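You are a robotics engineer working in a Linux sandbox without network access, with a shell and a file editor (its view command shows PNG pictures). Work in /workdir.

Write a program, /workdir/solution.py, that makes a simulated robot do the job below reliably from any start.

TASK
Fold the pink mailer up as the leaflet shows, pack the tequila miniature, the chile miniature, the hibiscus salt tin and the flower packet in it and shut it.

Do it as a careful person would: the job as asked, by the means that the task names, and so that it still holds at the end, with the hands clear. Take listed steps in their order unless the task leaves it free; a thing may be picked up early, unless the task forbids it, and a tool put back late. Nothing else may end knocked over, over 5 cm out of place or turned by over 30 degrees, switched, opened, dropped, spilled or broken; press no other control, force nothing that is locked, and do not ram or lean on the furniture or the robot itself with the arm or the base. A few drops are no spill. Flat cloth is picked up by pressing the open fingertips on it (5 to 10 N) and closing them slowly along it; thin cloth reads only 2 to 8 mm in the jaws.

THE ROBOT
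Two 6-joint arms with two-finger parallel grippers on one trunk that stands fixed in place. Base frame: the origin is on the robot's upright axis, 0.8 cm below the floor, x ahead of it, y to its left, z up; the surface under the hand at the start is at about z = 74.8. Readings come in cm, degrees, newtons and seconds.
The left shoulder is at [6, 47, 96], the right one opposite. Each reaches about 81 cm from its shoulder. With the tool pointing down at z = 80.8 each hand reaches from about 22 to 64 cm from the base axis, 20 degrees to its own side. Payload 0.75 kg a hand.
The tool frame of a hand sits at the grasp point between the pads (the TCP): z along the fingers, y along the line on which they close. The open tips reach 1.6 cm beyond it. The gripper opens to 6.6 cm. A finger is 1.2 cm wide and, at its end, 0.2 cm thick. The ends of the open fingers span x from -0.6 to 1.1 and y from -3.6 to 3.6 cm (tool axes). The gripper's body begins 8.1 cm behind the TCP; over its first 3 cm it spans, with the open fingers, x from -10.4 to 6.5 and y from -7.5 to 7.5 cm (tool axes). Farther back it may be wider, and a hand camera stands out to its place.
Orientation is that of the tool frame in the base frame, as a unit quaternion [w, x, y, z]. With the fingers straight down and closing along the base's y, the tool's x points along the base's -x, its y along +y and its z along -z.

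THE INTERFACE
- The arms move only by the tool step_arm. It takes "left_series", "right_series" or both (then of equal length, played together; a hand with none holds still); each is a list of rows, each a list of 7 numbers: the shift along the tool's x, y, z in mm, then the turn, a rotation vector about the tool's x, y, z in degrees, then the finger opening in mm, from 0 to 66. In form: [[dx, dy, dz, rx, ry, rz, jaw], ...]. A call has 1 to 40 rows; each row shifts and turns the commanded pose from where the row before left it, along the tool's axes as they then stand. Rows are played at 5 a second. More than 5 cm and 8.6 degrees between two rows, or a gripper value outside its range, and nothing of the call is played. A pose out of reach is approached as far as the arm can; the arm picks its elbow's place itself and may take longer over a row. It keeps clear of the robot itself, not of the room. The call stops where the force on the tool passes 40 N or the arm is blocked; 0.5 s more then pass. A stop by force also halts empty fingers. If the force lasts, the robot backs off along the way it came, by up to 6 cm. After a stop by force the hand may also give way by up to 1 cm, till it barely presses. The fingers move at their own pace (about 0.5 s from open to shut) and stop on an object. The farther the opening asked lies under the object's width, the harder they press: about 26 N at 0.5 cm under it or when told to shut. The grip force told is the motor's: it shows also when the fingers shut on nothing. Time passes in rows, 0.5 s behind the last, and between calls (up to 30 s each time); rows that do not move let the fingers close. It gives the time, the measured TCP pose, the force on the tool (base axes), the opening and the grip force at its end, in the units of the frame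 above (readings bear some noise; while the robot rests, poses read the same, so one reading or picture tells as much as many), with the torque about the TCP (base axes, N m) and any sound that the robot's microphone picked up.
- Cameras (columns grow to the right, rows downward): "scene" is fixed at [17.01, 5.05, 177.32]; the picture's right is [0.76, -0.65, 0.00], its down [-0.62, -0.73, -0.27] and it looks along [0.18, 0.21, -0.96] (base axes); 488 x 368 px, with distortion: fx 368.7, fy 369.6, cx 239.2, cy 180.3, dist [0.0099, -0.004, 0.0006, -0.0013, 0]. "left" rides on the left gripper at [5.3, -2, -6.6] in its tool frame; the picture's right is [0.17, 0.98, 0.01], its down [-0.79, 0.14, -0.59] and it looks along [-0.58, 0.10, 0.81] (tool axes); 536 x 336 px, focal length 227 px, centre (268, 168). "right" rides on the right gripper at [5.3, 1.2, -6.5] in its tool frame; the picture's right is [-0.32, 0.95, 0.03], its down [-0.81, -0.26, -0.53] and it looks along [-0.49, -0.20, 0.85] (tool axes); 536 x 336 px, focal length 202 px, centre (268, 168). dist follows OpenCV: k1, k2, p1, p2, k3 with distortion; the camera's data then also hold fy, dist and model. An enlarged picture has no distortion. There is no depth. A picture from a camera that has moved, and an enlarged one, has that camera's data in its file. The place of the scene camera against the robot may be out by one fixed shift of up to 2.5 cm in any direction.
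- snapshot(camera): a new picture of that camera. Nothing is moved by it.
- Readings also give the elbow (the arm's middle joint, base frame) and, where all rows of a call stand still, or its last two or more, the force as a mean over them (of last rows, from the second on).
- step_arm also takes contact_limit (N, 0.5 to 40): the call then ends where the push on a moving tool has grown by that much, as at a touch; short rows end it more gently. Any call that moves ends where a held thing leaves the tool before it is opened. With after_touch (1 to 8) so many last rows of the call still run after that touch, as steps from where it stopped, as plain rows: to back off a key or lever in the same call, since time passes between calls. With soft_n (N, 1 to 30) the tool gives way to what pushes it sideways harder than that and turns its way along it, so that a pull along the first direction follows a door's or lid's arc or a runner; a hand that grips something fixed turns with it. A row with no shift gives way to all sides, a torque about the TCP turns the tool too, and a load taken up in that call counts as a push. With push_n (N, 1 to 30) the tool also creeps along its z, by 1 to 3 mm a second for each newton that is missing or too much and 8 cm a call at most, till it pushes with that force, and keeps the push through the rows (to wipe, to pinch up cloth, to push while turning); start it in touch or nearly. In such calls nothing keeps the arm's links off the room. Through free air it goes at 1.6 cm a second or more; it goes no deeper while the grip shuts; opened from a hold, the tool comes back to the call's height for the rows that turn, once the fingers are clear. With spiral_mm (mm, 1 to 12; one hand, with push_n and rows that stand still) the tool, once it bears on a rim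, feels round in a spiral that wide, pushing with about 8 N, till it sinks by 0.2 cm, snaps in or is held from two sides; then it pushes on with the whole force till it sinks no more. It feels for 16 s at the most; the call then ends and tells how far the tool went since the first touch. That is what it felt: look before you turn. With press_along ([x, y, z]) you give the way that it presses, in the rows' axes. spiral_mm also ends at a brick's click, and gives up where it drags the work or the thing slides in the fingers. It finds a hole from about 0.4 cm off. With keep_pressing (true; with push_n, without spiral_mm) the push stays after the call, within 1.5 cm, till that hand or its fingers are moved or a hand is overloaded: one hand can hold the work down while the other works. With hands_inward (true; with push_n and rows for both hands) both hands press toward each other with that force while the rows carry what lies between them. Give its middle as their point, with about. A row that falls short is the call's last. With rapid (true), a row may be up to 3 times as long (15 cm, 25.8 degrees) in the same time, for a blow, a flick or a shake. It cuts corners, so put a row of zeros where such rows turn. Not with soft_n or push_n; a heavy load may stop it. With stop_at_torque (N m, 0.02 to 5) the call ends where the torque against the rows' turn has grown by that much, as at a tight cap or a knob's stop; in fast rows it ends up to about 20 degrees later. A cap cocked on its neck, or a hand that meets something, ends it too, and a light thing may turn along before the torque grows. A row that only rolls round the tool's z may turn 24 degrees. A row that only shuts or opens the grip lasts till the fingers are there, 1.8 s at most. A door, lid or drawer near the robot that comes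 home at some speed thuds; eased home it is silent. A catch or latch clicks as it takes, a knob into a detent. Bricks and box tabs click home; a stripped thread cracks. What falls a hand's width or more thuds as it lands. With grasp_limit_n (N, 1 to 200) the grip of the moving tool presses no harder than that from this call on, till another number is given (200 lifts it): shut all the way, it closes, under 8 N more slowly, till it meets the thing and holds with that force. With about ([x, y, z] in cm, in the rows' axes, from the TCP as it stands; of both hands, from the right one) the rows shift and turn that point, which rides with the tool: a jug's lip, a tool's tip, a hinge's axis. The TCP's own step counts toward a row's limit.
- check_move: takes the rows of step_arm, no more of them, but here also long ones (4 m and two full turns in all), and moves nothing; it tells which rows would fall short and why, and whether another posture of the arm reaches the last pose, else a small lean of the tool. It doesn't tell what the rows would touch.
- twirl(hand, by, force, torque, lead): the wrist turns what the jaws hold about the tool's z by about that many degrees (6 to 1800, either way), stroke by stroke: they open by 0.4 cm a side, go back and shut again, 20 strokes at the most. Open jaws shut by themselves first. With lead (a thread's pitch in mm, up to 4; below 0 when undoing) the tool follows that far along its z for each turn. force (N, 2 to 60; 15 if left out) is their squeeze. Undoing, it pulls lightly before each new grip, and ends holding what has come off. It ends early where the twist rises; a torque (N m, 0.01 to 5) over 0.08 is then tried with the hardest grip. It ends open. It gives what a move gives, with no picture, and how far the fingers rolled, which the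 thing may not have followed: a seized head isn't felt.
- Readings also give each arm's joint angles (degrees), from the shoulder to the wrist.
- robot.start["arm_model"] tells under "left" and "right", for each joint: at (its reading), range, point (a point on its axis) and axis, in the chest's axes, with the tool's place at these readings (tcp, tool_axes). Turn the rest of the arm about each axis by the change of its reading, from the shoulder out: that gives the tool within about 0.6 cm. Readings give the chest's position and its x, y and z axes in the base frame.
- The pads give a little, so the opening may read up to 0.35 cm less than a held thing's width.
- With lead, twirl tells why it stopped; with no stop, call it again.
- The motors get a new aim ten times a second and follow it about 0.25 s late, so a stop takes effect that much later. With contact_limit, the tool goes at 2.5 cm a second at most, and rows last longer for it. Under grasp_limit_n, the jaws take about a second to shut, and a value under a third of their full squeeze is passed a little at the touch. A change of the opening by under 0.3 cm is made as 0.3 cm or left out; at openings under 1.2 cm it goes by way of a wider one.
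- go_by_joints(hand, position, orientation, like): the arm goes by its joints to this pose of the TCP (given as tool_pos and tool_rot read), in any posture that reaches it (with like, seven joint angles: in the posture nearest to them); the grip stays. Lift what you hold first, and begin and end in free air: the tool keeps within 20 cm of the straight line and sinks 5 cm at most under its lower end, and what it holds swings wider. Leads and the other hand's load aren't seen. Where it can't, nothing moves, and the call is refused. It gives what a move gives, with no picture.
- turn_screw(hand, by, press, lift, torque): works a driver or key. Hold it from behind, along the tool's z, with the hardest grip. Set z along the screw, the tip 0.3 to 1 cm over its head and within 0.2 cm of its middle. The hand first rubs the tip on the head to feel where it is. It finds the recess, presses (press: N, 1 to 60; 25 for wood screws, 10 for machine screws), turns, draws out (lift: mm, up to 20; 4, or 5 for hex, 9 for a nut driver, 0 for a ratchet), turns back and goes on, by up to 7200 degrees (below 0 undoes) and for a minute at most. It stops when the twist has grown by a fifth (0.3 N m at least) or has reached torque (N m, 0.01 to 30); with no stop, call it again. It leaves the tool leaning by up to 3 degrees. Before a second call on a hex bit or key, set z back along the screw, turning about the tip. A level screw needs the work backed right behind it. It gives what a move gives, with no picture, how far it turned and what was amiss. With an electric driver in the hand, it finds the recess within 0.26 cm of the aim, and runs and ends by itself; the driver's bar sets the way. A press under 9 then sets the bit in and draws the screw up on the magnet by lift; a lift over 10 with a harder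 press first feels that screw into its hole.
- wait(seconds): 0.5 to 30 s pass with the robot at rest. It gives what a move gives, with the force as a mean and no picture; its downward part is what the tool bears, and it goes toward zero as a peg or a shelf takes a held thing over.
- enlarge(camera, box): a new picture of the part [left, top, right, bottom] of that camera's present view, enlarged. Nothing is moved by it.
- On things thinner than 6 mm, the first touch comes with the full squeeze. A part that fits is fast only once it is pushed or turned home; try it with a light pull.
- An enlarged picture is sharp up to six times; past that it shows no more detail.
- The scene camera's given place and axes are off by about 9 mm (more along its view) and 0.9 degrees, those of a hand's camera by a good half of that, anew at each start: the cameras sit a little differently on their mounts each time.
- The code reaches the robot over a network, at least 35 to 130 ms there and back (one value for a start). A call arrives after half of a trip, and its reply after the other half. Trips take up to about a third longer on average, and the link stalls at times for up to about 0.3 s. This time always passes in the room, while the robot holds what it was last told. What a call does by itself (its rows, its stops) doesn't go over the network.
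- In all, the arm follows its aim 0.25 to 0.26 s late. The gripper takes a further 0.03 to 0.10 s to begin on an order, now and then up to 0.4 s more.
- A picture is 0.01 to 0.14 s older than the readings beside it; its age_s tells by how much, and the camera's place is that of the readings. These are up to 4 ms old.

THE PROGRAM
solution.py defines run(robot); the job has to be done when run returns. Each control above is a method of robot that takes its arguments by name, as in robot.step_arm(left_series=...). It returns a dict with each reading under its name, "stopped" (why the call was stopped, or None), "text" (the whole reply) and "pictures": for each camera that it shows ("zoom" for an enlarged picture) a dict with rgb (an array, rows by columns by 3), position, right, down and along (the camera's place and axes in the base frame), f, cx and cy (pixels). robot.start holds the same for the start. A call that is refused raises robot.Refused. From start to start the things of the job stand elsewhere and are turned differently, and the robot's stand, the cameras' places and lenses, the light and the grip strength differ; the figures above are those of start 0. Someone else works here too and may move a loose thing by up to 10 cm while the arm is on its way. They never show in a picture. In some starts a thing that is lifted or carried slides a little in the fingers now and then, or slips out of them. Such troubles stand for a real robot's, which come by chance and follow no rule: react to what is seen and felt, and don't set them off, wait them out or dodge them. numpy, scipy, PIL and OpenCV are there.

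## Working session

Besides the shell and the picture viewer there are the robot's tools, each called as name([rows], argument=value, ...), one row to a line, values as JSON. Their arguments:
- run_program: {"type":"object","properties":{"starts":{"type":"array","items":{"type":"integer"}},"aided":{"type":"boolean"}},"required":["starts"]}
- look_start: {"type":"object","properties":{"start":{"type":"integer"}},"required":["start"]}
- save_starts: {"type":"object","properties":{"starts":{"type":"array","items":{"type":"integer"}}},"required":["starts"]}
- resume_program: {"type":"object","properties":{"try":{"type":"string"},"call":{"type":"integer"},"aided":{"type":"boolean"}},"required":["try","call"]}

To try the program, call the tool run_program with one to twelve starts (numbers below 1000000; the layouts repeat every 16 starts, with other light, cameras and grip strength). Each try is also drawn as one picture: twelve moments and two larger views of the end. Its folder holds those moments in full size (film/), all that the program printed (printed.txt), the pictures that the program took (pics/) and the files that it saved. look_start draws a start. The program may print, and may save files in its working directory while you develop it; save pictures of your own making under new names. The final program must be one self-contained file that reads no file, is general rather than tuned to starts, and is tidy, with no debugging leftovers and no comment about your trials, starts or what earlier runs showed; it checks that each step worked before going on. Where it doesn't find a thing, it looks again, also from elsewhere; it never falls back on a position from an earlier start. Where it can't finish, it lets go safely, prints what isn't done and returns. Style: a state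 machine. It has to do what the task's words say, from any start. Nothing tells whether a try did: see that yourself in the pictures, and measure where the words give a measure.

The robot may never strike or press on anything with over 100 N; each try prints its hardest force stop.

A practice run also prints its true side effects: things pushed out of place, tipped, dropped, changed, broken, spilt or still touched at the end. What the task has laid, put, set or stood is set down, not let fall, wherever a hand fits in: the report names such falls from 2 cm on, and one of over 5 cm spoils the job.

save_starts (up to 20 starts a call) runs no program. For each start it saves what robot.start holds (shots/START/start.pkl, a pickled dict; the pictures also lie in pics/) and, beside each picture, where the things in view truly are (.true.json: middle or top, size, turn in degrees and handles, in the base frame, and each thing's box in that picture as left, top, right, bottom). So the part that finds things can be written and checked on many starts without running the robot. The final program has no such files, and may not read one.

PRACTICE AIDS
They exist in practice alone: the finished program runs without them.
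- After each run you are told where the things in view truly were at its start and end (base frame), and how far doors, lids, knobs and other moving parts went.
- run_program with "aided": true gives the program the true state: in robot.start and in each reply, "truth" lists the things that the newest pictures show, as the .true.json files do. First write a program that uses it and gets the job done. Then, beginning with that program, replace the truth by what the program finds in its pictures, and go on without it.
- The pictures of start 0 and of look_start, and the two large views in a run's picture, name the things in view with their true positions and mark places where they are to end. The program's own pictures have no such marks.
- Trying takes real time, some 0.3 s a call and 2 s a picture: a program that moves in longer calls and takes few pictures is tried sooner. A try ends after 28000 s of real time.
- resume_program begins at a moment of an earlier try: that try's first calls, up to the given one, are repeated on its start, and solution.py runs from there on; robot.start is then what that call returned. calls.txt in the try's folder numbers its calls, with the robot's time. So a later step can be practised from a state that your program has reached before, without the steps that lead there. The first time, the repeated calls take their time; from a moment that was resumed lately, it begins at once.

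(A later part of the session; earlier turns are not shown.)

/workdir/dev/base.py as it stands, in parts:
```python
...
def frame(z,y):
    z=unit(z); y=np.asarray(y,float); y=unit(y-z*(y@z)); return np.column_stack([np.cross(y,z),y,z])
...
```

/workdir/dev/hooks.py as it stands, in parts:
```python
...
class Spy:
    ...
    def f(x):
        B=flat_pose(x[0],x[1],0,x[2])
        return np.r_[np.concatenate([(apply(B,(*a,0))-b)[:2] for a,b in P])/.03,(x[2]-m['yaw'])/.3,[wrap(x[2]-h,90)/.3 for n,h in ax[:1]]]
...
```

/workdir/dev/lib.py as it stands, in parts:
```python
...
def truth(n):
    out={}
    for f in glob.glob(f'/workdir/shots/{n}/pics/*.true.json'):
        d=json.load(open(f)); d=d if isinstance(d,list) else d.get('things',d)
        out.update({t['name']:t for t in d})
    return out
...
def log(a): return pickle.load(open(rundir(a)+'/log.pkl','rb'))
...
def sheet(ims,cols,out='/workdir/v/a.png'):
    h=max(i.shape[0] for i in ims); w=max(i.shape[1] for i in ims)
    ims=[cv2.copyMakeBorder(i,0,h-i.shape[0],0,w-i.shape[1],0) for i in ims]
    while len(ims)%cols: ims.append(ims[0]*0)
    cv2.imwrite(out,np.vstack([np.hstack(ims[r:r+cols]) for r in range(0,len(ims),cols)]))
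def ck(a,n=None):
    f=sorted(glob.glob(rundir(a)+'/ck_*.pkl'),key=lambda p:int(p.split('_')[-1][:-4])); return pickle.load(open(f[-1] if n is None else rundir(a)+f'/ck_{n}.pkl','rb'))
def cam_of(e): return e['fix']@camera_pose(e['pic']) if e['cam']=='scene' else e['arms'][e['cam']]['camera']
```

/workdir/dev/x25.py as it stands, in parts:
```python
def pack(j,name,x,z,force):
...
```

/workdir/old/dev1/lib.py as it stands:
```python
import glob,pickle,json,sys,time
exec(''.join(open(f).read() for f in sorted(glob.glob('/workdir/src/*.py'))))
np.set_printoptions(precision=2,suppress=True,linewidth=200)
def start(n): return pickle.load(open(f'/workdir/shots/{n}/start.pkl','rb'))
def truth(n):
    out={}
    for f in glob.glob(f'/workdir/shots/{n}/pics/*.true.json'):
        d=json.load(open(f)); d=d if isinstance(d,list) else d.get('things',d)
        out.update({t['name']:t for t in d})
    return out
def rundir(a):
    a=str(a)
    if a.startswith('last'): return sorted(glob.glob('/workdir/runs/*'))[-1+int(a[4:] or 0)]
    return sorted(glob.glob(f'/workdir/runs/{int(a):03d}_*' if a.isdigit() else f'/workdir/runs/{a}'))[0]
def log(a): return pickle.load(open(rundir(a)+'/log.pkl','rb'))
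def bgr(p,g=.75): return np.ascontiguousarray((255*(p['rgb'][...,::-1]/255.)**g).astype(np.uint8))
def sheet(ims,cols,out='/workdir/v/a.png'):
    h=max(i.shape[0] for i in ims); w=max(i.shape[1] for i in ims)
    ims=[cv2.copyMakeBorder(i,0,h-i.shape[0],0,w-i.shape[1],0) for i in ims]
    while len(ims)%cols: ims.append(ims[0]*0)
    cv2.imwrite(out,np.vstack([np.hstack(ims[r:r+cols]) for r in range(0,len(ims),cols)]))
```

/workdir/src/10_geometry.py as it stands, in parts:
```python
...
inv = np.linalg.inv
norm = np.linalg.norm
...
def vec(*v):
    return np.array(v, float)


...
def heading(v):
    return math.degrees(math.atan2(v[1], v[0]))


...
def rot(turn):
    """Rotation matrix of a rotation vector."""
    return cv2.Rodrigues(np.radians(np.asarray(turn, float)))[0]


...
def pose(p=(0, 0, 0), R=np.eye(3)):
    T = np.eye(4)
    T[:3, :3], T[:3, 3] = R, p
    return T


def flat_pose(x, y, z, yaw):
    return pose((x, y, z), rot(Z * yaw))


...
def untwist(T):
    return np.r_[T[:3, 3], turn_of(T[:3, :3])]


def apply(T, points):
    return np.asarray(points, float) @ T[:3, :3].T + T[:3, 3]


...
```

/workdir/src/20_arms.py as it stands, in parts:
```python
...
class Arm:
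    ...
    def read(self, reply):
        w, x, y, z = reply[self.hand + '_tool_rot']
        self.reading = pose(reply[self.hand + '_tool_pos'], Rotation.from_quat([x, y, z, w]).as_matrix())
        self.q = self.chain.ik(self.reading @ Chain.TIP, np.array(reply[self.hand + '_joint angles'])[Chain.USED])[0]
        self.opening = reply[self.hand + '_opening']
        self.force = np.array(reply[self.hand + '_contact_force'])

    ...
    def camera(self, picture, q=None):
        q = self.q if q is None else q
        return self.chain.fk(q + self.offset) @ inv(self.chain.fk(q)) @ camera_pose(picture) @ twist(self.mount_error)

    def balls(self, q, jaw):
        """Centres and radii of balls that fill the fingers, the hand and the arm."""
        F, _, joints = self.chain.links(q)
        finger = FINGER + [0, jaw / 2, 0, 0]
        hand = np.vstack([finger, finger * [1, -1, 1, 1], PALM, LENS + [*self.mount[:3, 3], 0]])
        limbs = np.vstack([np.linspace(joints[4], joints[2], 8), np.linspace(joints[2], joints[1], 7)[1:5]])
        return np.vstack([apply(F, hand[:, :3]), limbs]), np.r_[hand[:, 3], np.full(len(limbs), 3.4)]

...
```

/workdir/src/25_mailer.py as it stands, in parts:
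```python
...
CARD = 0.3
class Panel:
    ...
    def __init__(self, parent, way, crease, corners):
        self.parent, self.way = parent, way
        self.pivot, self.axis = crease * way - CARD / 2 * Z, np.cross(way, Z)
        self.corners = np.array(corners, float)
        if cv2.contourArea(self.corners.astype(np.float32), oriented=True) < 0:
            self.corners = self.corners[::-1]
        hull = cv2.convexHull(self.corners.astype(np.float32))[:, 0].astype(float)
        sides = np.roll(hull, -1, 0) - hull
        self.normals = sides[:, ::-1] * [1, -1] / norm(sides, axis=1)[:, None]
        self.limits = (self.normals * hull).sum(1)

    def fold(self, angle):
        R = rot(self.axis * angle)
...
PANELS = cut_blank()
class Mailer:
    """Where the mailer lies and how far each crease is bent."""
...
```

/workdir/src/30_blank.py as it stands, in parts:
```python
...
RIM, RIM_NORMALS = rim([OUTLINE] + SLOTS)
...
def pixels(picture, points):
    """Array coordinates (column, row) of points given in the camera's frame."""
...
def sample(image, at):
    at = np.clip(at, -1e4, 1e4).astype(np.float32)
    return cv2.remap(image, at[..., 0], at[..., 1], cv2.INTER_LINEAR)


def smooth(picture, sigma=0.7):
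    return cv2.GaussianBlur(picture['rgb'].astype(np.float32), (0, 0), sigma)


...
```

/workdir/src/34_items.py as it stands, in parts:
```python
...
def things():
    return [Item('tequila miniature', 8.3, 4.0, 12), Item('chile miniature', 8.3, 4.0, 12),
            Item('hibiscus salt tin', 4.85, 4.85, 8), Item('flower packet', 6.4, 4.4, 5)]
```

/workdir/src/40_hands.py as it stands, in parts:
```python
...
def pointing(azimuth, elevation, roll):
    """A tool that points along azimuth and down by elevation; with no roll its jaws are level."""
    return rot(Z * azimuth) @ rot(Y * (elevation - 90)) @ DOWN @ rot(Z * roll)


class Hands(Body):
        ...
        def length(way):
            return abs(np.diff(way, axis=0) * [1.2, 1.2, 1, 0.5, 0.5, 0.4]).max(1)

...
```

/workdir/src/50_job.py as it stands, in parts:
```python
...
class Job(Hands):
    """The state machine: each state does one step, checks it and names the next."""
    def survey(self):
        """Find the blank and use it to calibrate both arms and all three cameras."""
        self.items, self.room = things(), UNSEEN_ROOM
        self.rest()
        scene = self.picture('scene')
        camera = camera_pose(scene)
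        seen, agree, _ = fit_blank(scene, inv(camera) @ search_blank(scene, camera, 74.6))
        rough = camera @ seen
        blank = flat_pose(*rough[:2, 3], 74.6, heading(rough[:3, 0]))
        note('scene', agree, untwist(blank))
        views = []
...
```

View /workdir/v/a.png

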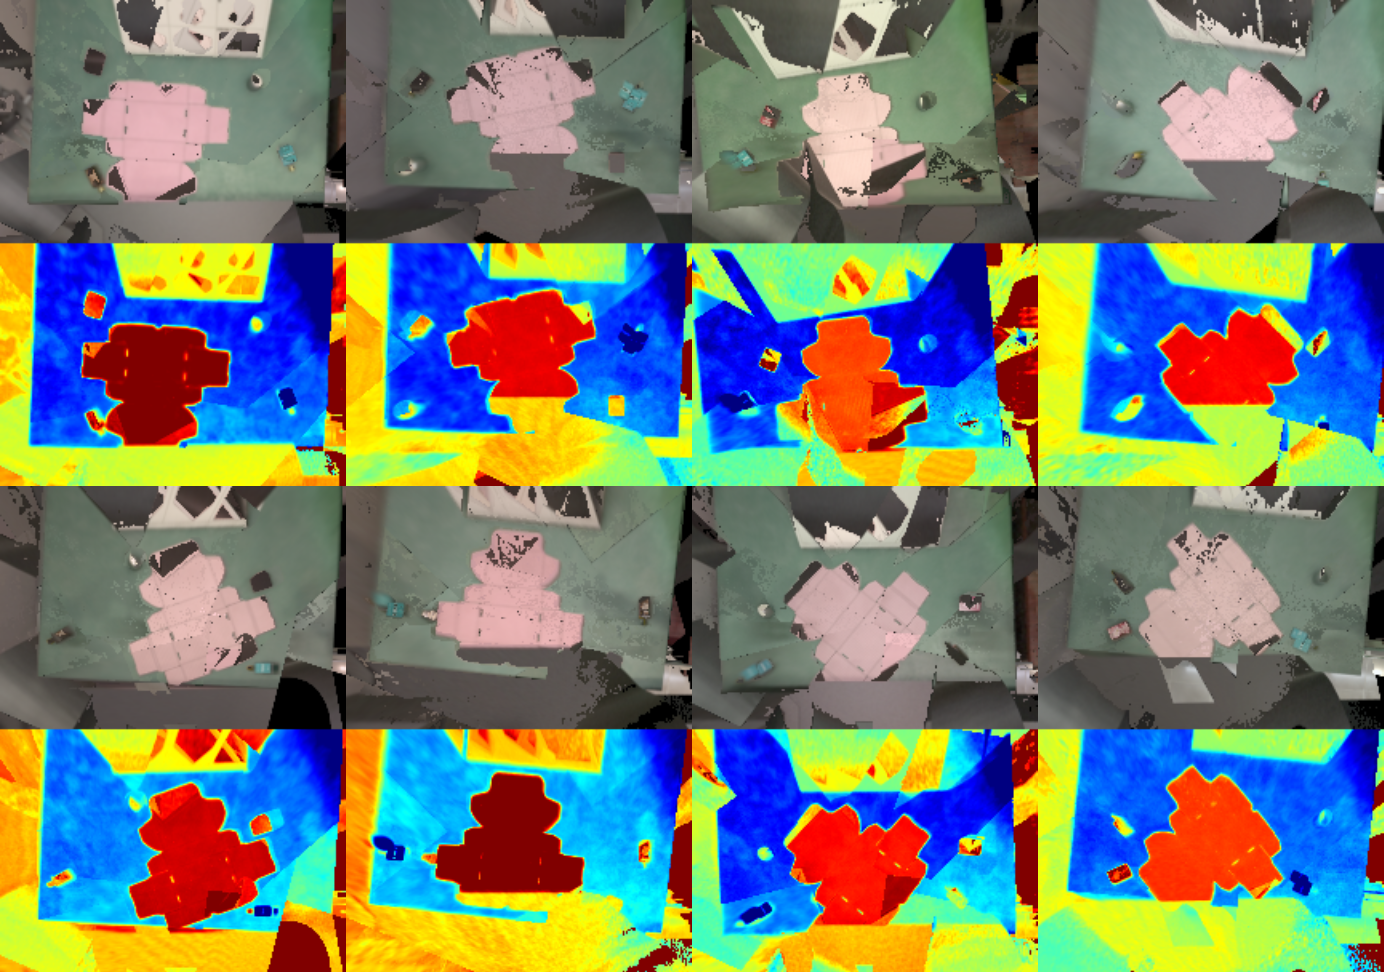

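```bash
cd /workdir && cat > dev/t7.py <<'E'
exec(open('/workdir/dev/lib.py').read())
acc={};k=30
for n in (0,3,4,5,6,8,9,13):
    L=log(f'064_start{n}'); d=ck(f'064_start{n}')[0]
    for it in things():
        e=[e for e in L if e['tag'].startswith(it.name)][0]; s=truth(n)[it.name]['size'][1]/it.length
        P=[i['place'] for i in d['items'] if i['name']==it.name][0]
        G=np.stack([*np.meshgrid(np.arange(-6,6,1/k),np.arange(-4,4,1/k))],-1); G=np.dstack([G*s,np.full(G.shape[:2],1.7)])
        c=sample(e['pic']['rgb'].astype(np.float32),pixels(e['pic'],apply(inv(cam_of(e))@P,G)))
        if (c.max(-1)==0).mean()>.02: continue
        c=np.log(c+6); acc.setdefault(it.name,[]).append(c-np.median(np.vstack([c[:20].reshape(-1,3),c[-20:].reshape(-1,3)]),0))
ims=[]
for a,v in acc.items():
    m=np.median(v,0); im=np.clip(np.exp(m)*vec(75,90,78),0,255).astype(np.uint8)[...,::-1].copy()
    for x in range(0,12*k,k):
        for y in range(0,8*k,k): cv2.circle(im,(x,y),1,(0,255,255))
    ims.append(im); f=lambda x0,x1,y0,y1:m[int((y0+4)*k):int((y1+4)*k),int((x0+6)*k):int((x1+6)*k)].mean((0,1))
    print(a,len(v),'label',f(-2.9,.9,-1.4,1.4),'rim',f(-3,1.5,1.65,1.95),'shoulder',f(1.4,2,-1.5,1.5),'cap',f(3,4,-.6,.6),'disc',f(-1.5,-.2,-1.5,1.5),'flower',f(.3,1.5,-.6,.6),'pk',f(-2.8,2.8,1.5,2))
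sheet(ims,4)
E
python3 dev/t7.py
```

```text
tequila miniature 4 label [-0.3   0.14  0.24] rim [-0.14 -0.18 -0.12] shoulder [-0.22 -0.2  -0.19] cap [ 0.33 -0.1  -0.94] disc [0.01 0.23 0.32] flower [-0.38  0.13  0.19] pk [-0.16 -0.15 -0.1 ]
chile miniature 6 label [ 0.29 -0.19 -0.34] rim [-0.22 -0.71 -0.74] shoulder [-0.6  -1.1  -1.18] cap [ 0.37 -0.05 -0.83] disc [ 0.32 -0.14 -0.27] flower [ 0.24 -0.28 -0.46] pk [-0.2  -0.64 -0.68]
hibiscus salt tin 5 label [0.72 0.45 0.52] rim [0.63 0.46 0.49] shoulder [0.97 0.76 0.81] cap [-0.22 -0.19 -0.22] disc [0.88 0.61 0.67] flower [0.71 0.18 0.28] pk [0.52 0.37 0.4 ]
flower packet 6 label [ 0.64 -0.12  0.11] rim [ 0.57 -0.45 -0.1 ] shoulder [ 0.7  -0.05  0.19] cap [-0.02 -0.23 -0.17] disc [ 0.52 -0.5  -0.15] flower [0.88 0.43 0.53] pk [ 0.57 -0.46 -0.12]
```

View /workdir/v/a.png

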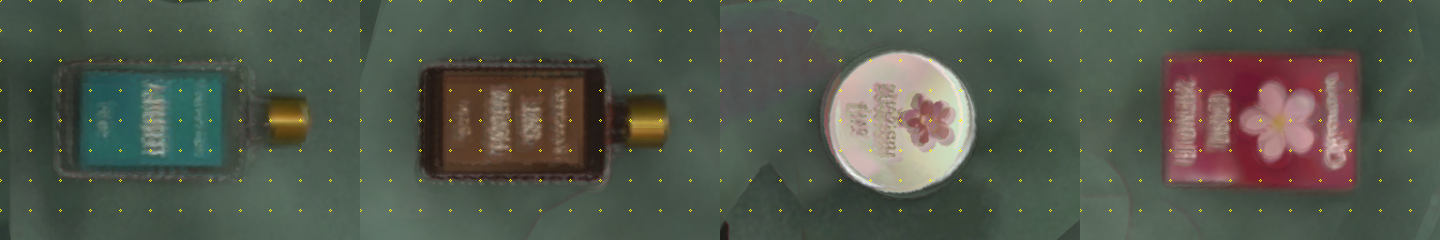

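```bash
cd /workdir && python3 - <<'E'
exec(open('/workdir/dev/lib.py').read())
for n,name in((6,'tequila miniature'),(9,'hibiscus salt tin')):
    for e in log(f'064_start{n}')[20:]:
        if name in e['truth']: print(n,e['tag'],e['cam'],e['truth'][name]['centre'],[a['tip'][:3,3].round() for a in e['arms'].values()])
E
sed -n '56,81p' runs/064_start9/calls.txt | tr '\n' ';' | cut -c1-900
```

```text
6 blank #42 scene [23.4, -11.4, 75.5] [array([ 34.,  43., 105.]), array([ 24., -23., 108.])]
6 see #43 scene [23.4, -11.4, 75.5] [array([ 34.,  43., 105.]), array([ 24., -23., 108.])]
6 over #45 left [23.4, -11.4, 75.5] [array([34., 40., 94.]), array([ 24., -23., 108.])]
6 over #47 left [23.4, -11.4, 75.5] [array([36., 22., 94.]), array([ 24., -23., 108.])]
6 over #49 left [23.4, -11.4, 75.5] [array([40., 36., 94.]), array([ 24., -23., 108.])]
6 over #52 right [23.4, -11.4, 75.5] [array([ 35.,  43., 105.]), array([ 32., -12.,  94.])]
6 over #54 right [23.4, -11.4, 75.5] [array([ 35.,  43., 105.]), array([38., -2., 94.])]
6 over #56 right [23.4, -11.4, 75.5] [array([ 35.,  43., 105.]), array([ 38., -12.,  94.])]
6 tequila miniature #59 right [23.4, -11.4, 75.5] [array([ 35.,  43., 105.]), array([ 23., -11.,  85.])]
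6 tequila miniature #61 right [20.6, -16.1, 75.5] [array([ 35.,  43., 105.]), array([ 23., -11.,  81.])]
6 chile miniature #65 left [20.6, -16.1, 75.5] [array([33., 53., 85.]), array([ 25., -23., 108.])]
6 chile miniature #67 left [20.6, -16.1, 75.5] [array([33., 53., 81.]), array([ 25., -23., 108.])]
6 hibiscus salt tin #71 left [20.6, -16.1, 75.5] [array([56., 30., 85.]), array([ 25., -23., 108.])]
6 hibiscus salt tin #73 left [20.6, -16.1, 75.5] [array([56., 30., 81.]), array([ 25., -23., 108.])]
6 flower packet #77 right [20.6, -16.1, 75.5] [array([ 35.,  43., 105.]), array([50., -9., 85.])]
6 flower packet #79 right [20.6, -16.1, 75.5] [array([ 35.,  43., 105.]), array([50., -9., 81.])]
9 blank #42 scene [40.2, 48.9, 75.1] [array([ 35.,  42., 105.]), array([ 26., -23., 108.])]
9 see #43 scene [40.2, 48.9, 75.1] [array([ 35.,  42., 105.]), array([ 26., -23., 108.])]
9 over #45 left [40.2, 48.9, 75.1] [array([34., 40., 93.]), array([ 26., -23., 108.])]
9 over #47 left [40.2, 48.9, 75.1] [array([36., 22., 93.]), array([ 26., -23., 108.])]
9 over #49 left [40.2, 48.9, 75.1] [array([40., 36., 93.]), array([ 26., -23., 108.])]
9 over #52 right [40.2, 48.9, 75.1] [array([ 35.,  43., 105.]), array([ 32., -12.,  93.])]
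9 over #54 right [40.2, 48.9, 75.1] [array([ 35.,  43., 105.]), array([38., -2., 93.])]
9 over #56 right [40.2, 48.9, 75.1] [array([ 35.,  43., 105.]), array([ 38., -12.,  93.])]
9 tequila miniature #59 left [40.2, 48.9, 75.1] [array([23., 49., 85.]), array([ 25., -23., 108.])]
9 tequila miniature #61 left [40.2, 48.9, 75.1] [array([23., 49., 81.]), array([ 25., -23., 108.])]
9 chile miniature #65 right [40.2, 48.9, 75.1] [array([ 34.,  43., 105.]), array([ 28., -10.,  85.])]
9 chile miniature #67 right [40.2, 48.9, 75.1] [array([ 34.,  43., 105.]), array([ 28., -10.,  81.])]
9 hibiscus salt tin #71 left [40.2, 48.9, 75.1] [array([41., 48., 85.]), array([ 25., -23., 108.])]
9 hibiscus salt tin #73 left [38.4, 53.6, 75.1] [array([41., 48., 81.]), array([ 25., -23., 108.])]
9 flower packet #77 right [37.9, 54.8, 75.1] [array([ 34.,  43., 105.]), array([ 43., -14.,  84.])]
9 flower packet #79 right [37.9, 54.8, 75.1] [array([ 34.,  43., 105.]), array([ 43., -14.,  81.])]
56 105.1 s snapshot;57 107.3 s step_arm;58 117.3 s step_arm;59 117.3 s snapshot;60 118.9 s step_arm;61 119.0 s snapshot;62 119.0 s check_move;63 121.7 s step_arm;64 126.3 s step_arm;65 126.3 s snapshot;66 127.9 s step_arm;67 128.0 s snapshot;68 128.1 s check_move;69 131.1 s step_arm;70 133.9 s step_arm;71 133.9 s snapshot;72 135.3 s step_arm;73 135.4 s snapshot;74 135.5 s check_move;75 138.3 s step_arm;76 141.3 s step_arm;77 141.4 s snapshot;78 142.8 s step_arm;79 142.8 s snapshot;80 142.9 s check_move;81 146.3 s step_arm;
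```

```bash
cd /workdir && cat > src/31_view.py <<'E'


# ---------------------------------------------------------------- pictures

CARD_REDNESS = 0.55


def tones(rgb):
    """Brightness, redness and blueness, as logarithms."""
    return np.log(rgb + 5) @ np.array([[0.13, 1, 0], [0.14, -1, -1], [0.13, 0, 1]], np.float32)


def table_tone(pictures_and_poses):
    """A camera's tone of the table round the flat blank."""
    ring = []
    for picture, T in pictures_and_poses:
        inner, outer = (sample(smooth(picture), pixels(picture, apply(T, RIM + by * RIM_NORMALS))[None])[0] for by in (-0.7, 1.2))
        ring += list(tones(outer)[((tones(inner) - tones(outer))[:, 1] > 0.42) & (outer.min(1) > 20)])
    return np.median(ring, 0)


class View:
    """A picture with its camera's true pose, its tones against the table's, and the robot as it then stood."""

    def __init__(self, picture, camera, table, centres, radii):
        self.picture, self.eye, self.inverse = picture, camera[:3, 3], inv(camera)
        self.size = vec(*picture['rgb'].shape[1::-1])
        self.image = smooth(picture)
        self.tones = tones(self.image) - table
        self.neutral = math.exp(table[1] + 0.25)
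        apart = norm(centres - self.eye, axis=1) > radii + 1.3
        self.centres, self.radii = centres[apart] - self.eye, radii[apart]

    def pixels(self, points):
        return pixels(self.picture, apply(self.inverse, points))

    def shows(self, points):
        """Which of the points lie in the picture and not behind the robot."""
        at = self.pixels(points)
        shown = ((at > 3) & (at < self.size - 4)).all(-1) & (apply(self.inverse, points)[..., 2] > 1.5)
        rays = points[shown] - self.eye
        depth = norm(rays, axis=1)
        along = ((rays / depth[:, None]) @ self.centres.T).astype(np.float32)
        grazing = np.sqrt((self.centres ** 2).sum(1) - (1.1 * self.radii + 0.1) ** 2)
        crossings = np.sort((np.array(Room.TRUNK)[:, None] - self.eye) / (rays + 1e-9), 0)
        enter, leave = crossings[0].max(1), crossings[1].min(1)
        shown[shown] = ~((along > grazing) & (along < depth[:, None] + self.radii)).any(1) & ~((enter < leave) & (leave > 0) & (enter < 1))
        return shown

    def shadow(self, box, shrink=1, names=PANELS):
        """The pixels that the mailer covers."""
        mask = np.zeros(np.ceil(self.size[::-1] / shrink).astype(int), np.uint8)
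        for name in names:
            corners = apply(self.inverse @ box.frames[name], PANELS[name].solid)
            ahead = corners[:, 2] > 1
            if not ahead.all():
                a, b = corners[ahead][:, None], corners[~ahead][None]
                corners = np.vstack([corners[ahead], (a + (b - a) * ((a[..., 2:] - 1) / (a - b)[..., 2:])).reshape(-1, 3)])
            if len(corners):
                at = (pixels(self.picture, corners) + 0.5) / shrink - 0.5
                cv2.fillConvexPoly(mask, cv2.convexHull(np.round(at * 8).astype(np.int32)), 1, shift=3)
        return mask


def lattice(xs, ys, z):
    return np.stack([*np.meshgrid(xs, ys, indexing='ij'), np.full((len(xs), len(ys)), z)], -1)
E
cat > src/32_room.py <<'E'


# ---------------------------------------------------------------- the room

class Room:
    """What stands about the table: blocks, each with a turn and a low and a high corner."""

    TRUNK = ((-20, -58, 77), (17.5, 58, 83.5))

    def __init__(self, turn=0, near=25, right=-21, left=58, leaflet=(0, (57, -99, 0), (199, 99, 105))):
        self.turn, self.near, self.right, self.left = turn, near, right, left
        blocks = [(0, *self.TRUNK), (turn, (-99, left, 0), (199, 199, 199)), (turn, (-99, -199, 0), (199, right, 85)), leaflet]
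        self.axes = np.array([rot(Z * block[0]) for block in blocks])
        self.low, self.high = (np.array([block[i] for block in blocks], float)[:, None] for i in (1, 2))

    def distances(self, points):
        local = points @ self.axes
        beyond = np.maximum(self.low - local, local - self.high)
        return (norm(np.maximum(beyond, 0), axis=2) + np.minimum(beyond.max(2), 0)).min(0)

    def inland(self, points):
        """How far behind the table's near edge the points lie."""
        return points @ rot(Z * self.turn)[:, 0] - self.near


def map_room(views, box):
    """The table's edges and the leaflet, from where the views show bare table."""
    grid = lattice(np.arange(6, 80, 0.5), np.arange(-36, 72, 0.5), box.place[2, 3] - CARD)
    bare = box.distances(grid.reshape(-1, 3)).min(0).reshape(grid.shape[:2]) < 1
    blank = bare.copy()
    for view in views:
        seen = sample(cv2.blur(view.tones, (3, 3)), view.pixels(grid))
        bare |= view.shows(grid) & (seen[..., 1] < 0.1) & (seen[..., 0] > -0.45)
    bare = cv2.morphologyEx(bare.astype(np.uint8), cv2.MORPH_OPEN, np.ones((4, 4)))
    labels = cv2.connectedComponents(bare, connectivity=4)[1]
    bare = labels == np.median(labels[blank])
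    top = grid[bare & ~blank & (grid[..., 0] < 58)]

    def edges(turn):
        x, y, _ = (top @ rot(Z * turn)).T
        return np.percentile(x, 0.5) - 0.4, np.percentile(y, 0.5) - 0.5, np.percentile(y, 99.5) + 0.5

    turn = min(np.arange(-10, 10.1, 0.5), key=lambda turn: vec(*edges(turn)) @ [-1, -1, 1])
    near, right, left = edges(turn)
    y = (grid @ rot(Z * turn))[..., 1]
    filled = ~bare & (grid[..., 0] > 50) & (y > right + 4) & (y < left - 4)
    filled = cv2.morphologyEx(filled.astype(np.uint8), cv2.MORPH_OPEN, np.ones((3, 25)))
    foot = np.array([grid[column.argmax(), j] for j, column in enumerate(filled.T) if column.any()])
    if len(foot) < 20:
        return Room(turn, near, right, left, (0, (75, -99, 0), (199, 99, 105)))

    def on_line(lean):
        x = foot @ rot(Z * lean)[:, 0]
        return abs(x - np.percentile(x, 15)) < 0.7

    lean = max(np.arange(-20, 20.1, 0.5), key=lambda lean: on_line(lean).sum())
    x, y, _ = (foot[on_line(lean)] @ rot(Z * lean)).T
    return Room(turn, near, right, left, (lean, (np.median(x) - 0.3, y.min() - 1, 0), (199, y.max() + 1, 105)))
E
python3 - <<'E'
s=open('/workdir/src/25_mailer.py').read()
s=s.replace("        self.limits = (self.normals * hull).sum(1)\n","        self.limits = (self.normals * hull).sum(1)\n        self.solid = np.array([(*corner, z) for z in (0, -CARD) for corner in hull])\n")
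open('/workdir/src/25_mailer.py','w').write(s)
s=open('/workdir/src/50_job.py').read().replace('UNSEEN_ROOM','Room()'); open('/workdir/src/50_job.py','w').write(s)
E
cat > src/34_items.py <<'E'


# ---------------------------------------------------------------- the things to pack

class Item:
    """A thing to pack. Its frame lies under its middle, with x along its length.

    Its look is a list of patches (from x, to x, half width or None if round, tones)."""

    HEIGHT = 1.85

    def __init__(self, name, length, width, squeeze, look):
        self.name, self.length, self.width, self.squeeze, self.look = name, length, width, squeeze, look
        self.round = length == width
        self.place, self.loose = None, False

    def distances(self, points, place=None):
        local = abs(apply(inv(self.place if place is None else place), points))
        if self.round:
            local[:, 0], local[:, 1] = norm(local[:, :2], axis=1), 0
        return norm(np.maximum(local - [self.length / 2, self.width / 2, self.HEIGHT], 0), axis=1)

    def grasps(self, lean, cant):
        """Tip poses in its frame; the hand leans away from its camera and is canted to one jaw."""
        return [pose((0, 0, 0.5 + abs(cant) / 40), pointing(turn, 90 - lean, 180) @ rot(X * cant)) for turn in range(0, 360, 30 if self.round else 180)]

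    def drawing(self, yaw, step):
        """Its tones from above, and the area that is compared."""
        count = 2 * math.ceil((self.length / 2 + 1.5) / step) + 1
        ticks = (np.arange(3 * count) - (3 * count - 1) / 2) * step / 3
        x, y, _ = (lattice(ticks, ticks, 0) @ rot(Z * yaw)).transpose(2, 0, 1)
        image = np.zeros((*x.shape, 4), np.float32)
        for low, high, half, tone in self.look:
            along = abs(x - (low + high) / 2)
            out = np.hypot(along, y) - (high - low) / 2 if half is None else np.maximum(along - (high - low) / 2, abs(y) - half)
            image[out < 0, :3], image[out < 1.2, 3] = tone, 1
        image = cv2.resize(image, (count, count), interpolation=cv2.INTER_AREA)
        return image[..., :3].copy(), image[..., 3].copy()

    def match(self, views, frame, reach, step, yaws, box=None):
        """Its likeliest pose within reach of a frame, and the likeness there (1 at best). The box hides what is behind it."""
        ticks = [step * np.arange(-n, n + 1) for n in np.ceil((vec(*reach) + self.length / 2 + 1.5) / step)]
        grid = apply(frame, lattice(*ticks, self.HEIGHT - 0.2))
        sums = np.zeros((*grid.shape[:2], 5), np.float32)
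        for view in views:
            at, rays = view.pixels(grid), grid - view.eye
            seen = sample(view.tones, at)
            weight = view.shows(grid) * (rays @ frame[:3, 2] / norm(rays, axis=2)) ** 4
            if box is not None:
                weight *= 1 - sample(cv2.dilate(view.shadow(box), np.ones((5, 5))), at)
            else:
                seen[(abs(seen[..., 1] - CARD_REDNESS) < 0.2) & (abs(seen[..., 2] - 0.15) < 0.15)] = 0
            wide = 5 / step
            seen[..., 0] -= cv2.GaussianBlur(weight * seen[..., 0], (0, 0), wide) / (cv2.GaussianBlur(weight, (0, 0), wide) + 1e-6)
            sums += weight[..., None] * np.dstack([seen, (seen ** 2).sum(2), np.ones(weight.shape)])
        sums /= sums[..., 4:] + 0.01
        image, energy, weight = sums[..., :3].copy(), sums[..., 3].copy(), sums[..., 4].copy()
        best = (0, frame)
        for yaw in yaws[:1] if self.round else yaws:
            drawing, area = self.drawing(yaw, step)
            own = (drawing ** 2).sum(2)
            both, theirs, shown = (cv2.matchTemplate(a, b, cv2.TM_CCORR) for a, b in ((image, drawing), (energy, area), (weight, own)))
            likeness = 2 * both / (theirs + np.maximum(shown, 0.55 * own.sum()))
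            i, j = np.unravel_index(likeness.argmax(), likeness.shape)
            if likeness[i, j] > best[0]:
                best = (likeness[i, j], frame @ flat_pose(ticks[0][i + len(area) // 2], ticks[1][j + len(area) // 2], 0, yaw))
        return best

    def find(self, views, frame, reach, box=None):
        _, rough = self.match(views, frame, reach, 0.4, np.arange(0, 360, 15), box)
        return self.match(views, rough, (0.8, 0.8), 0.1, np.arange(-10, 11, 2), box)


def things():
    cap = (2.9, 4.25, 0.75, (-0.08, 0.42, -0.8))
    return [Item('tequila miniature', 8.3, 4.0, 12, [(-4.1, 2.2, 2, (-0.06, 0, 0.03)), (-3.25, 1.45, 1.6, (0.01, -0.44, 0.1)), cap]),
            Item('chile miniature', 8.3, 4.0, 12, [(-4.1, 2.2, 2, (-0.27, 0.5, -0.05)), (-3.25, 1.45, 1.6, (-0.03, 0.48, -0.15)), cap]),
            Item('hibiscus salt tin', 4.85, 4.85, 8, [(-2.4, 2.4, None, (0.29, 0.27, 0.06))]),
            Item('flower packet', 6.4, 4.4, 5, [(-3.2, 3.2, 2.2, (0, 0.95, 0.32)), (-0.6, 1.8, None, (0.25, 0.45, 0.1))])]
E
cat >> dev/lib.py <<'E'
class Rb: pass
def rig(run):
    d,arms,st,_=ck(run); r=Rb(); r.start=st; j=Job(r)
    for a,s in zip(j.arms,arms): s.pop('chain'); a.__dict__.update(s)
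    j.table=d['table']; j.d=d; return j
def view_of(j,e):
    B=[a.balls(e['arms'][a.hand]['q'],e['arms'][a.hand]['opening']) for a in j.arms]
    return View(e['pic'],cam_of(e),j.tone[e['cam']],np.vstack([b[0] for b in B]),np.concatenate([b[1] for b in B]))
E
cat > dev/t8.py <<'E'
exec(open('/workdir/dev/lib.py').read())
for n in (0,3,4,5,6,8,9,13):
    run=f'064_start{n}'; L=log(run); j=rig(run); box=Mailer(*j.d['box'])
    E=[e for e in L if e['tag'].startswith(('over','full'))]
    j.tone={c:table_tone([(e['pic'],inv(cam_of(e))@box.place) for e in E if e['cam']==c]) for c in ('scene','left','right')}
    V=[view_of(j,e) for e in E]; t0=time.time(); R=map_room(V,box)
    print(n,'turn',R.turn,vec(R.near,R.right,R.left),'leaf',round(heading(R.axes[3][:,0]),1),R.low[3,0,:2],R.high[3,0,1].round(),round(time.time()-t0,1))
    for it,s in zip(things(),j.d['items']):
        t0=time.time(); sc,P=it.find(V,flat_pose(41,18,j.table,0),(26,46),box); t1=time.time()-t0
        o=[f'{sc:.2f}',untwist(inv(s['place'])@P)[[0,1,5]].round(1)]
        for e in L:
            if e['tag'].startswith(it.name):
                sc,P=it.find([view_of(j,e)],s['place'],(9,9),box); o+=[f'{sc:.2f}',untwist(inv(s['place'])@P)[[0,1,5]].round(1)]
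        y=40 if s['place'][1,3]<15 else -6
        print('  ',it.name[:3],*o,'false %.2f'%it.find(V,flat_pose(41,y,j.table,0),(26,24),box)[0],round(t1,1))
E
python3 dev/t8.py
```

```text
0 turn 0.5 [ 17.49 -30.22  62.76] leaf -2.0 [62.58 -7.8 ] 37.0 0.2
   teq 0.75 [-0.1  0.3 -1.3] 0.76 [-0.1  0.3 -2. ] 0.75 [-0.1  0.2 -2. ] false 0.43 0.6
   chi 0.81 [ 0.  -0.1  0.7] 0.85 [ 0.1 -0.1  0. ] 0.83 [0.1 0.  0. ] false 0.57 0.6
   hib 0.82 [  -0.3   -0.2 -124.3] 0.81 [ -0.3  -0.2 -10. ] 0.79 [ -0.2  -0.1 -10. ] false 0.59 0.3
   flo 0.77 [  18.1  -44.3 -169.3] 0.77 [-0.   0.3  2. ] 0.74 [0.2 0.3 2. ] false 0.77 0.5
3 turn -1.5 [ 21.19 -31.09  61.45] leaf -1.5 [ 69.08 -13.18] 30.0 0.1
   teq 0.74 [ 0.1 -0.2  1.6] 0.81 [ 0.2 -0.1  2. ] 0.72 [ 0.2 -0.1  2. ] false 0.39 0.6
   chi 0.77 [0.1 0.4 2.6] 0.83 [ 0.1 -0.   2. ] 0.82 [ 0.1  0.1 -0. ] false 0.60 0.6
   hib 0.77 [-0.1 -0.1 94.6] 0.80 [  0.2  -0.1 -10. ] 0.75 [  0.3  -0.1 -10. ] false 0.55 0.3
   flo 0.92 [ 0.  -0.1 -0.4] 0.90 [-0.  0.  0.] 0.89 [-0.  0.  0.] false 0.68 0.4
4 turn 4.0 [ 16.88 -25.28  67.58] leaf 8.5 [62.33 -5.37] 35.0 0.1
   teq 0.66 [-0.   0.1  3.2] 0.25 [-1.8 -0.6 88. ] 0.74 [-0.3 -0.   2. ] false 0.49 0.6
   chi 0.72 [0.7 0.5 6.2] 0.76 [ 0.2 -0.1  0. ] 0.77 [ 0.2 -0.1  0. ] false 0.48 0.5
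   hib 0.81 [  0.1  -0.1 -10.8] 0.67 [ -0.  -0. -10.] 0.67 [ -0.  -0. -10.] false 0.62 0.3
   flo 0.88 [ 0.   0.  -0.8] 0.84 [ 0.1  0.1 -0. ] 0.81 [ 0.   0.1 -0. ] false 0.68 0.4
5 turn -0.5 [ 18.69 -35.05  58.8 ] leaf -6.5 [63.91 -3.19] 39.0 0.1
   teq 0.76 [-0.1 -0.2  3.4] 0.73 [ 0.  -0.2  2. ] 0.73 [ 0.  -0.2  2. ] false 0.34 0.6
   chi 0.77 [-0.1  0.1 -0.6] 0.88 [0.  0.2 0. ] 0.87 [-0.1  0.1  0. ] false 0.60 0.6
   hib 0.79 [ 0.1  0.1 53.4] 0.82 [  0.3   0.2 -10. ] 0.78 [  0.2   0.1 -10. ] false 0.56 0.3
   flo 0.84 [ 0.2 -0.1  2.4] 0.80 [ 0.2 -0.1  2. ] 0.77 [ 0.2 -0.1 -0. ] false 0.60 0.5
6 turn -2.0 [ 18.24 -30.63  61.83] leaf 0.0 [67.2 -5.5] 40.0 0.1
   teq 0.77 [-0. -0.  0.] 0.71 [-0.3  0.   0. ] 0.57 [-5.   2.7 -2. ] false 0.32 0.6
   chi 0.87 [-0.3  0.2  1. ] 0.83 [-0.1  0.2 -0. ] 0.79 [-0.1  0.2 -0. ] false 0.54 0.6
   hib 0.83 [   0.1   -0.1 -124. ] 0.90 [  0.    0.1 -10. ] 0.85 [  0.    0.1 -10. ] false 0.54 0.3
   flo 0.77 [0.1 0.1 3. ] 0.83 [0.  0.1 0. ] 0.83 [0. 0. 2.] false 0.61 0.5
8 turn -4.5 [ 19.64 -25.63  67.38] leaf -4.0 [67.88 -0.71] 40.0 0.1
   teq 0.78 [0.2 0.  0.2] 0.80 [ 0.2 -0.   0. ] 0.78 [0.2 0.  0. ] false 0.33 0.6
   chi 0.83 [0.  0.  0.2] 0.86 [ 0.1  0.1 -0. ] 0.84 [ 0.   0.1 -0. ] false 0.72 0.6
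   hib 0.60 [ -18.9   20.4 -103.8] 0.71 [  0.    0.1 -10. ] 0.57 [  0.    0.1 -10. ] false 0.67 0.3
   flo 0.63 [  9.9 -55.6 -71.8] 0.85 [-0.2  0.2  2. ] 0.84 [-0.2  0.1  2. ] false 0.63 0.5
9 turn 1.5 [ 18.93 -29.12  63.5 ] leaf 0.0 [61.2 -5. ] 40.0 0.2
   teq 0.86 [ 0.2 -0.1  2.3] 0.69 [ 0.1  0.  -0. ] 0.65 [-0.  0. -0.] false 0.28 0.6
   chi 0.86 [-0.  -0.   0.3] 0.88 [ 0.  -0.1 -0. ] 0.87 [ 0.  -0.1 -0. ] false 0.62 0.6
   hib 0.79 [-0.2 -0.  83.3] 0.72 [ -0.   -0.1 -10. ] 0.78 [ -4.4  -1.9 -10. ] false 0.40 0.3
   flo 0.80 [-0.1 -0.2  0.3] 0.80 [ 0.  -0.3  2. ] 0.78 [ 0.1 -0.3 -2. ] false 0.72 0.4
13 turn -4.0 [ 23.9  -27.51  65.31] leaf -4.5 [ 71.94 -13.33] 31.0 0.1
   teq 0.76 [-0.1 -0.1 -0.8] 0.81 [-0.1  0.  -2. ] 0.80 [-0.1  0.  -2. ] false 0.38 0.6
   chi 0.85 [-0.3  0.2  0.2] 0.79 [-0.1  0.4 -0. ] 0.77 [-0.1  0.4 -0. ] false 0.63 0.6
   hib 0.83 [ 0.3 -0.2 -7.8] 0.80 [ -0.1  -0.1 -10. ] 0.77 [ -0.   0. -10.] false 0.53 0.3
   flo 0.88 [ 0.1  0.4 -0.8] 0.81 [ 0.2  0.2 -0. ] 0.81 [ 0.2  0.2 -0. ] false 0.62 0.5
```

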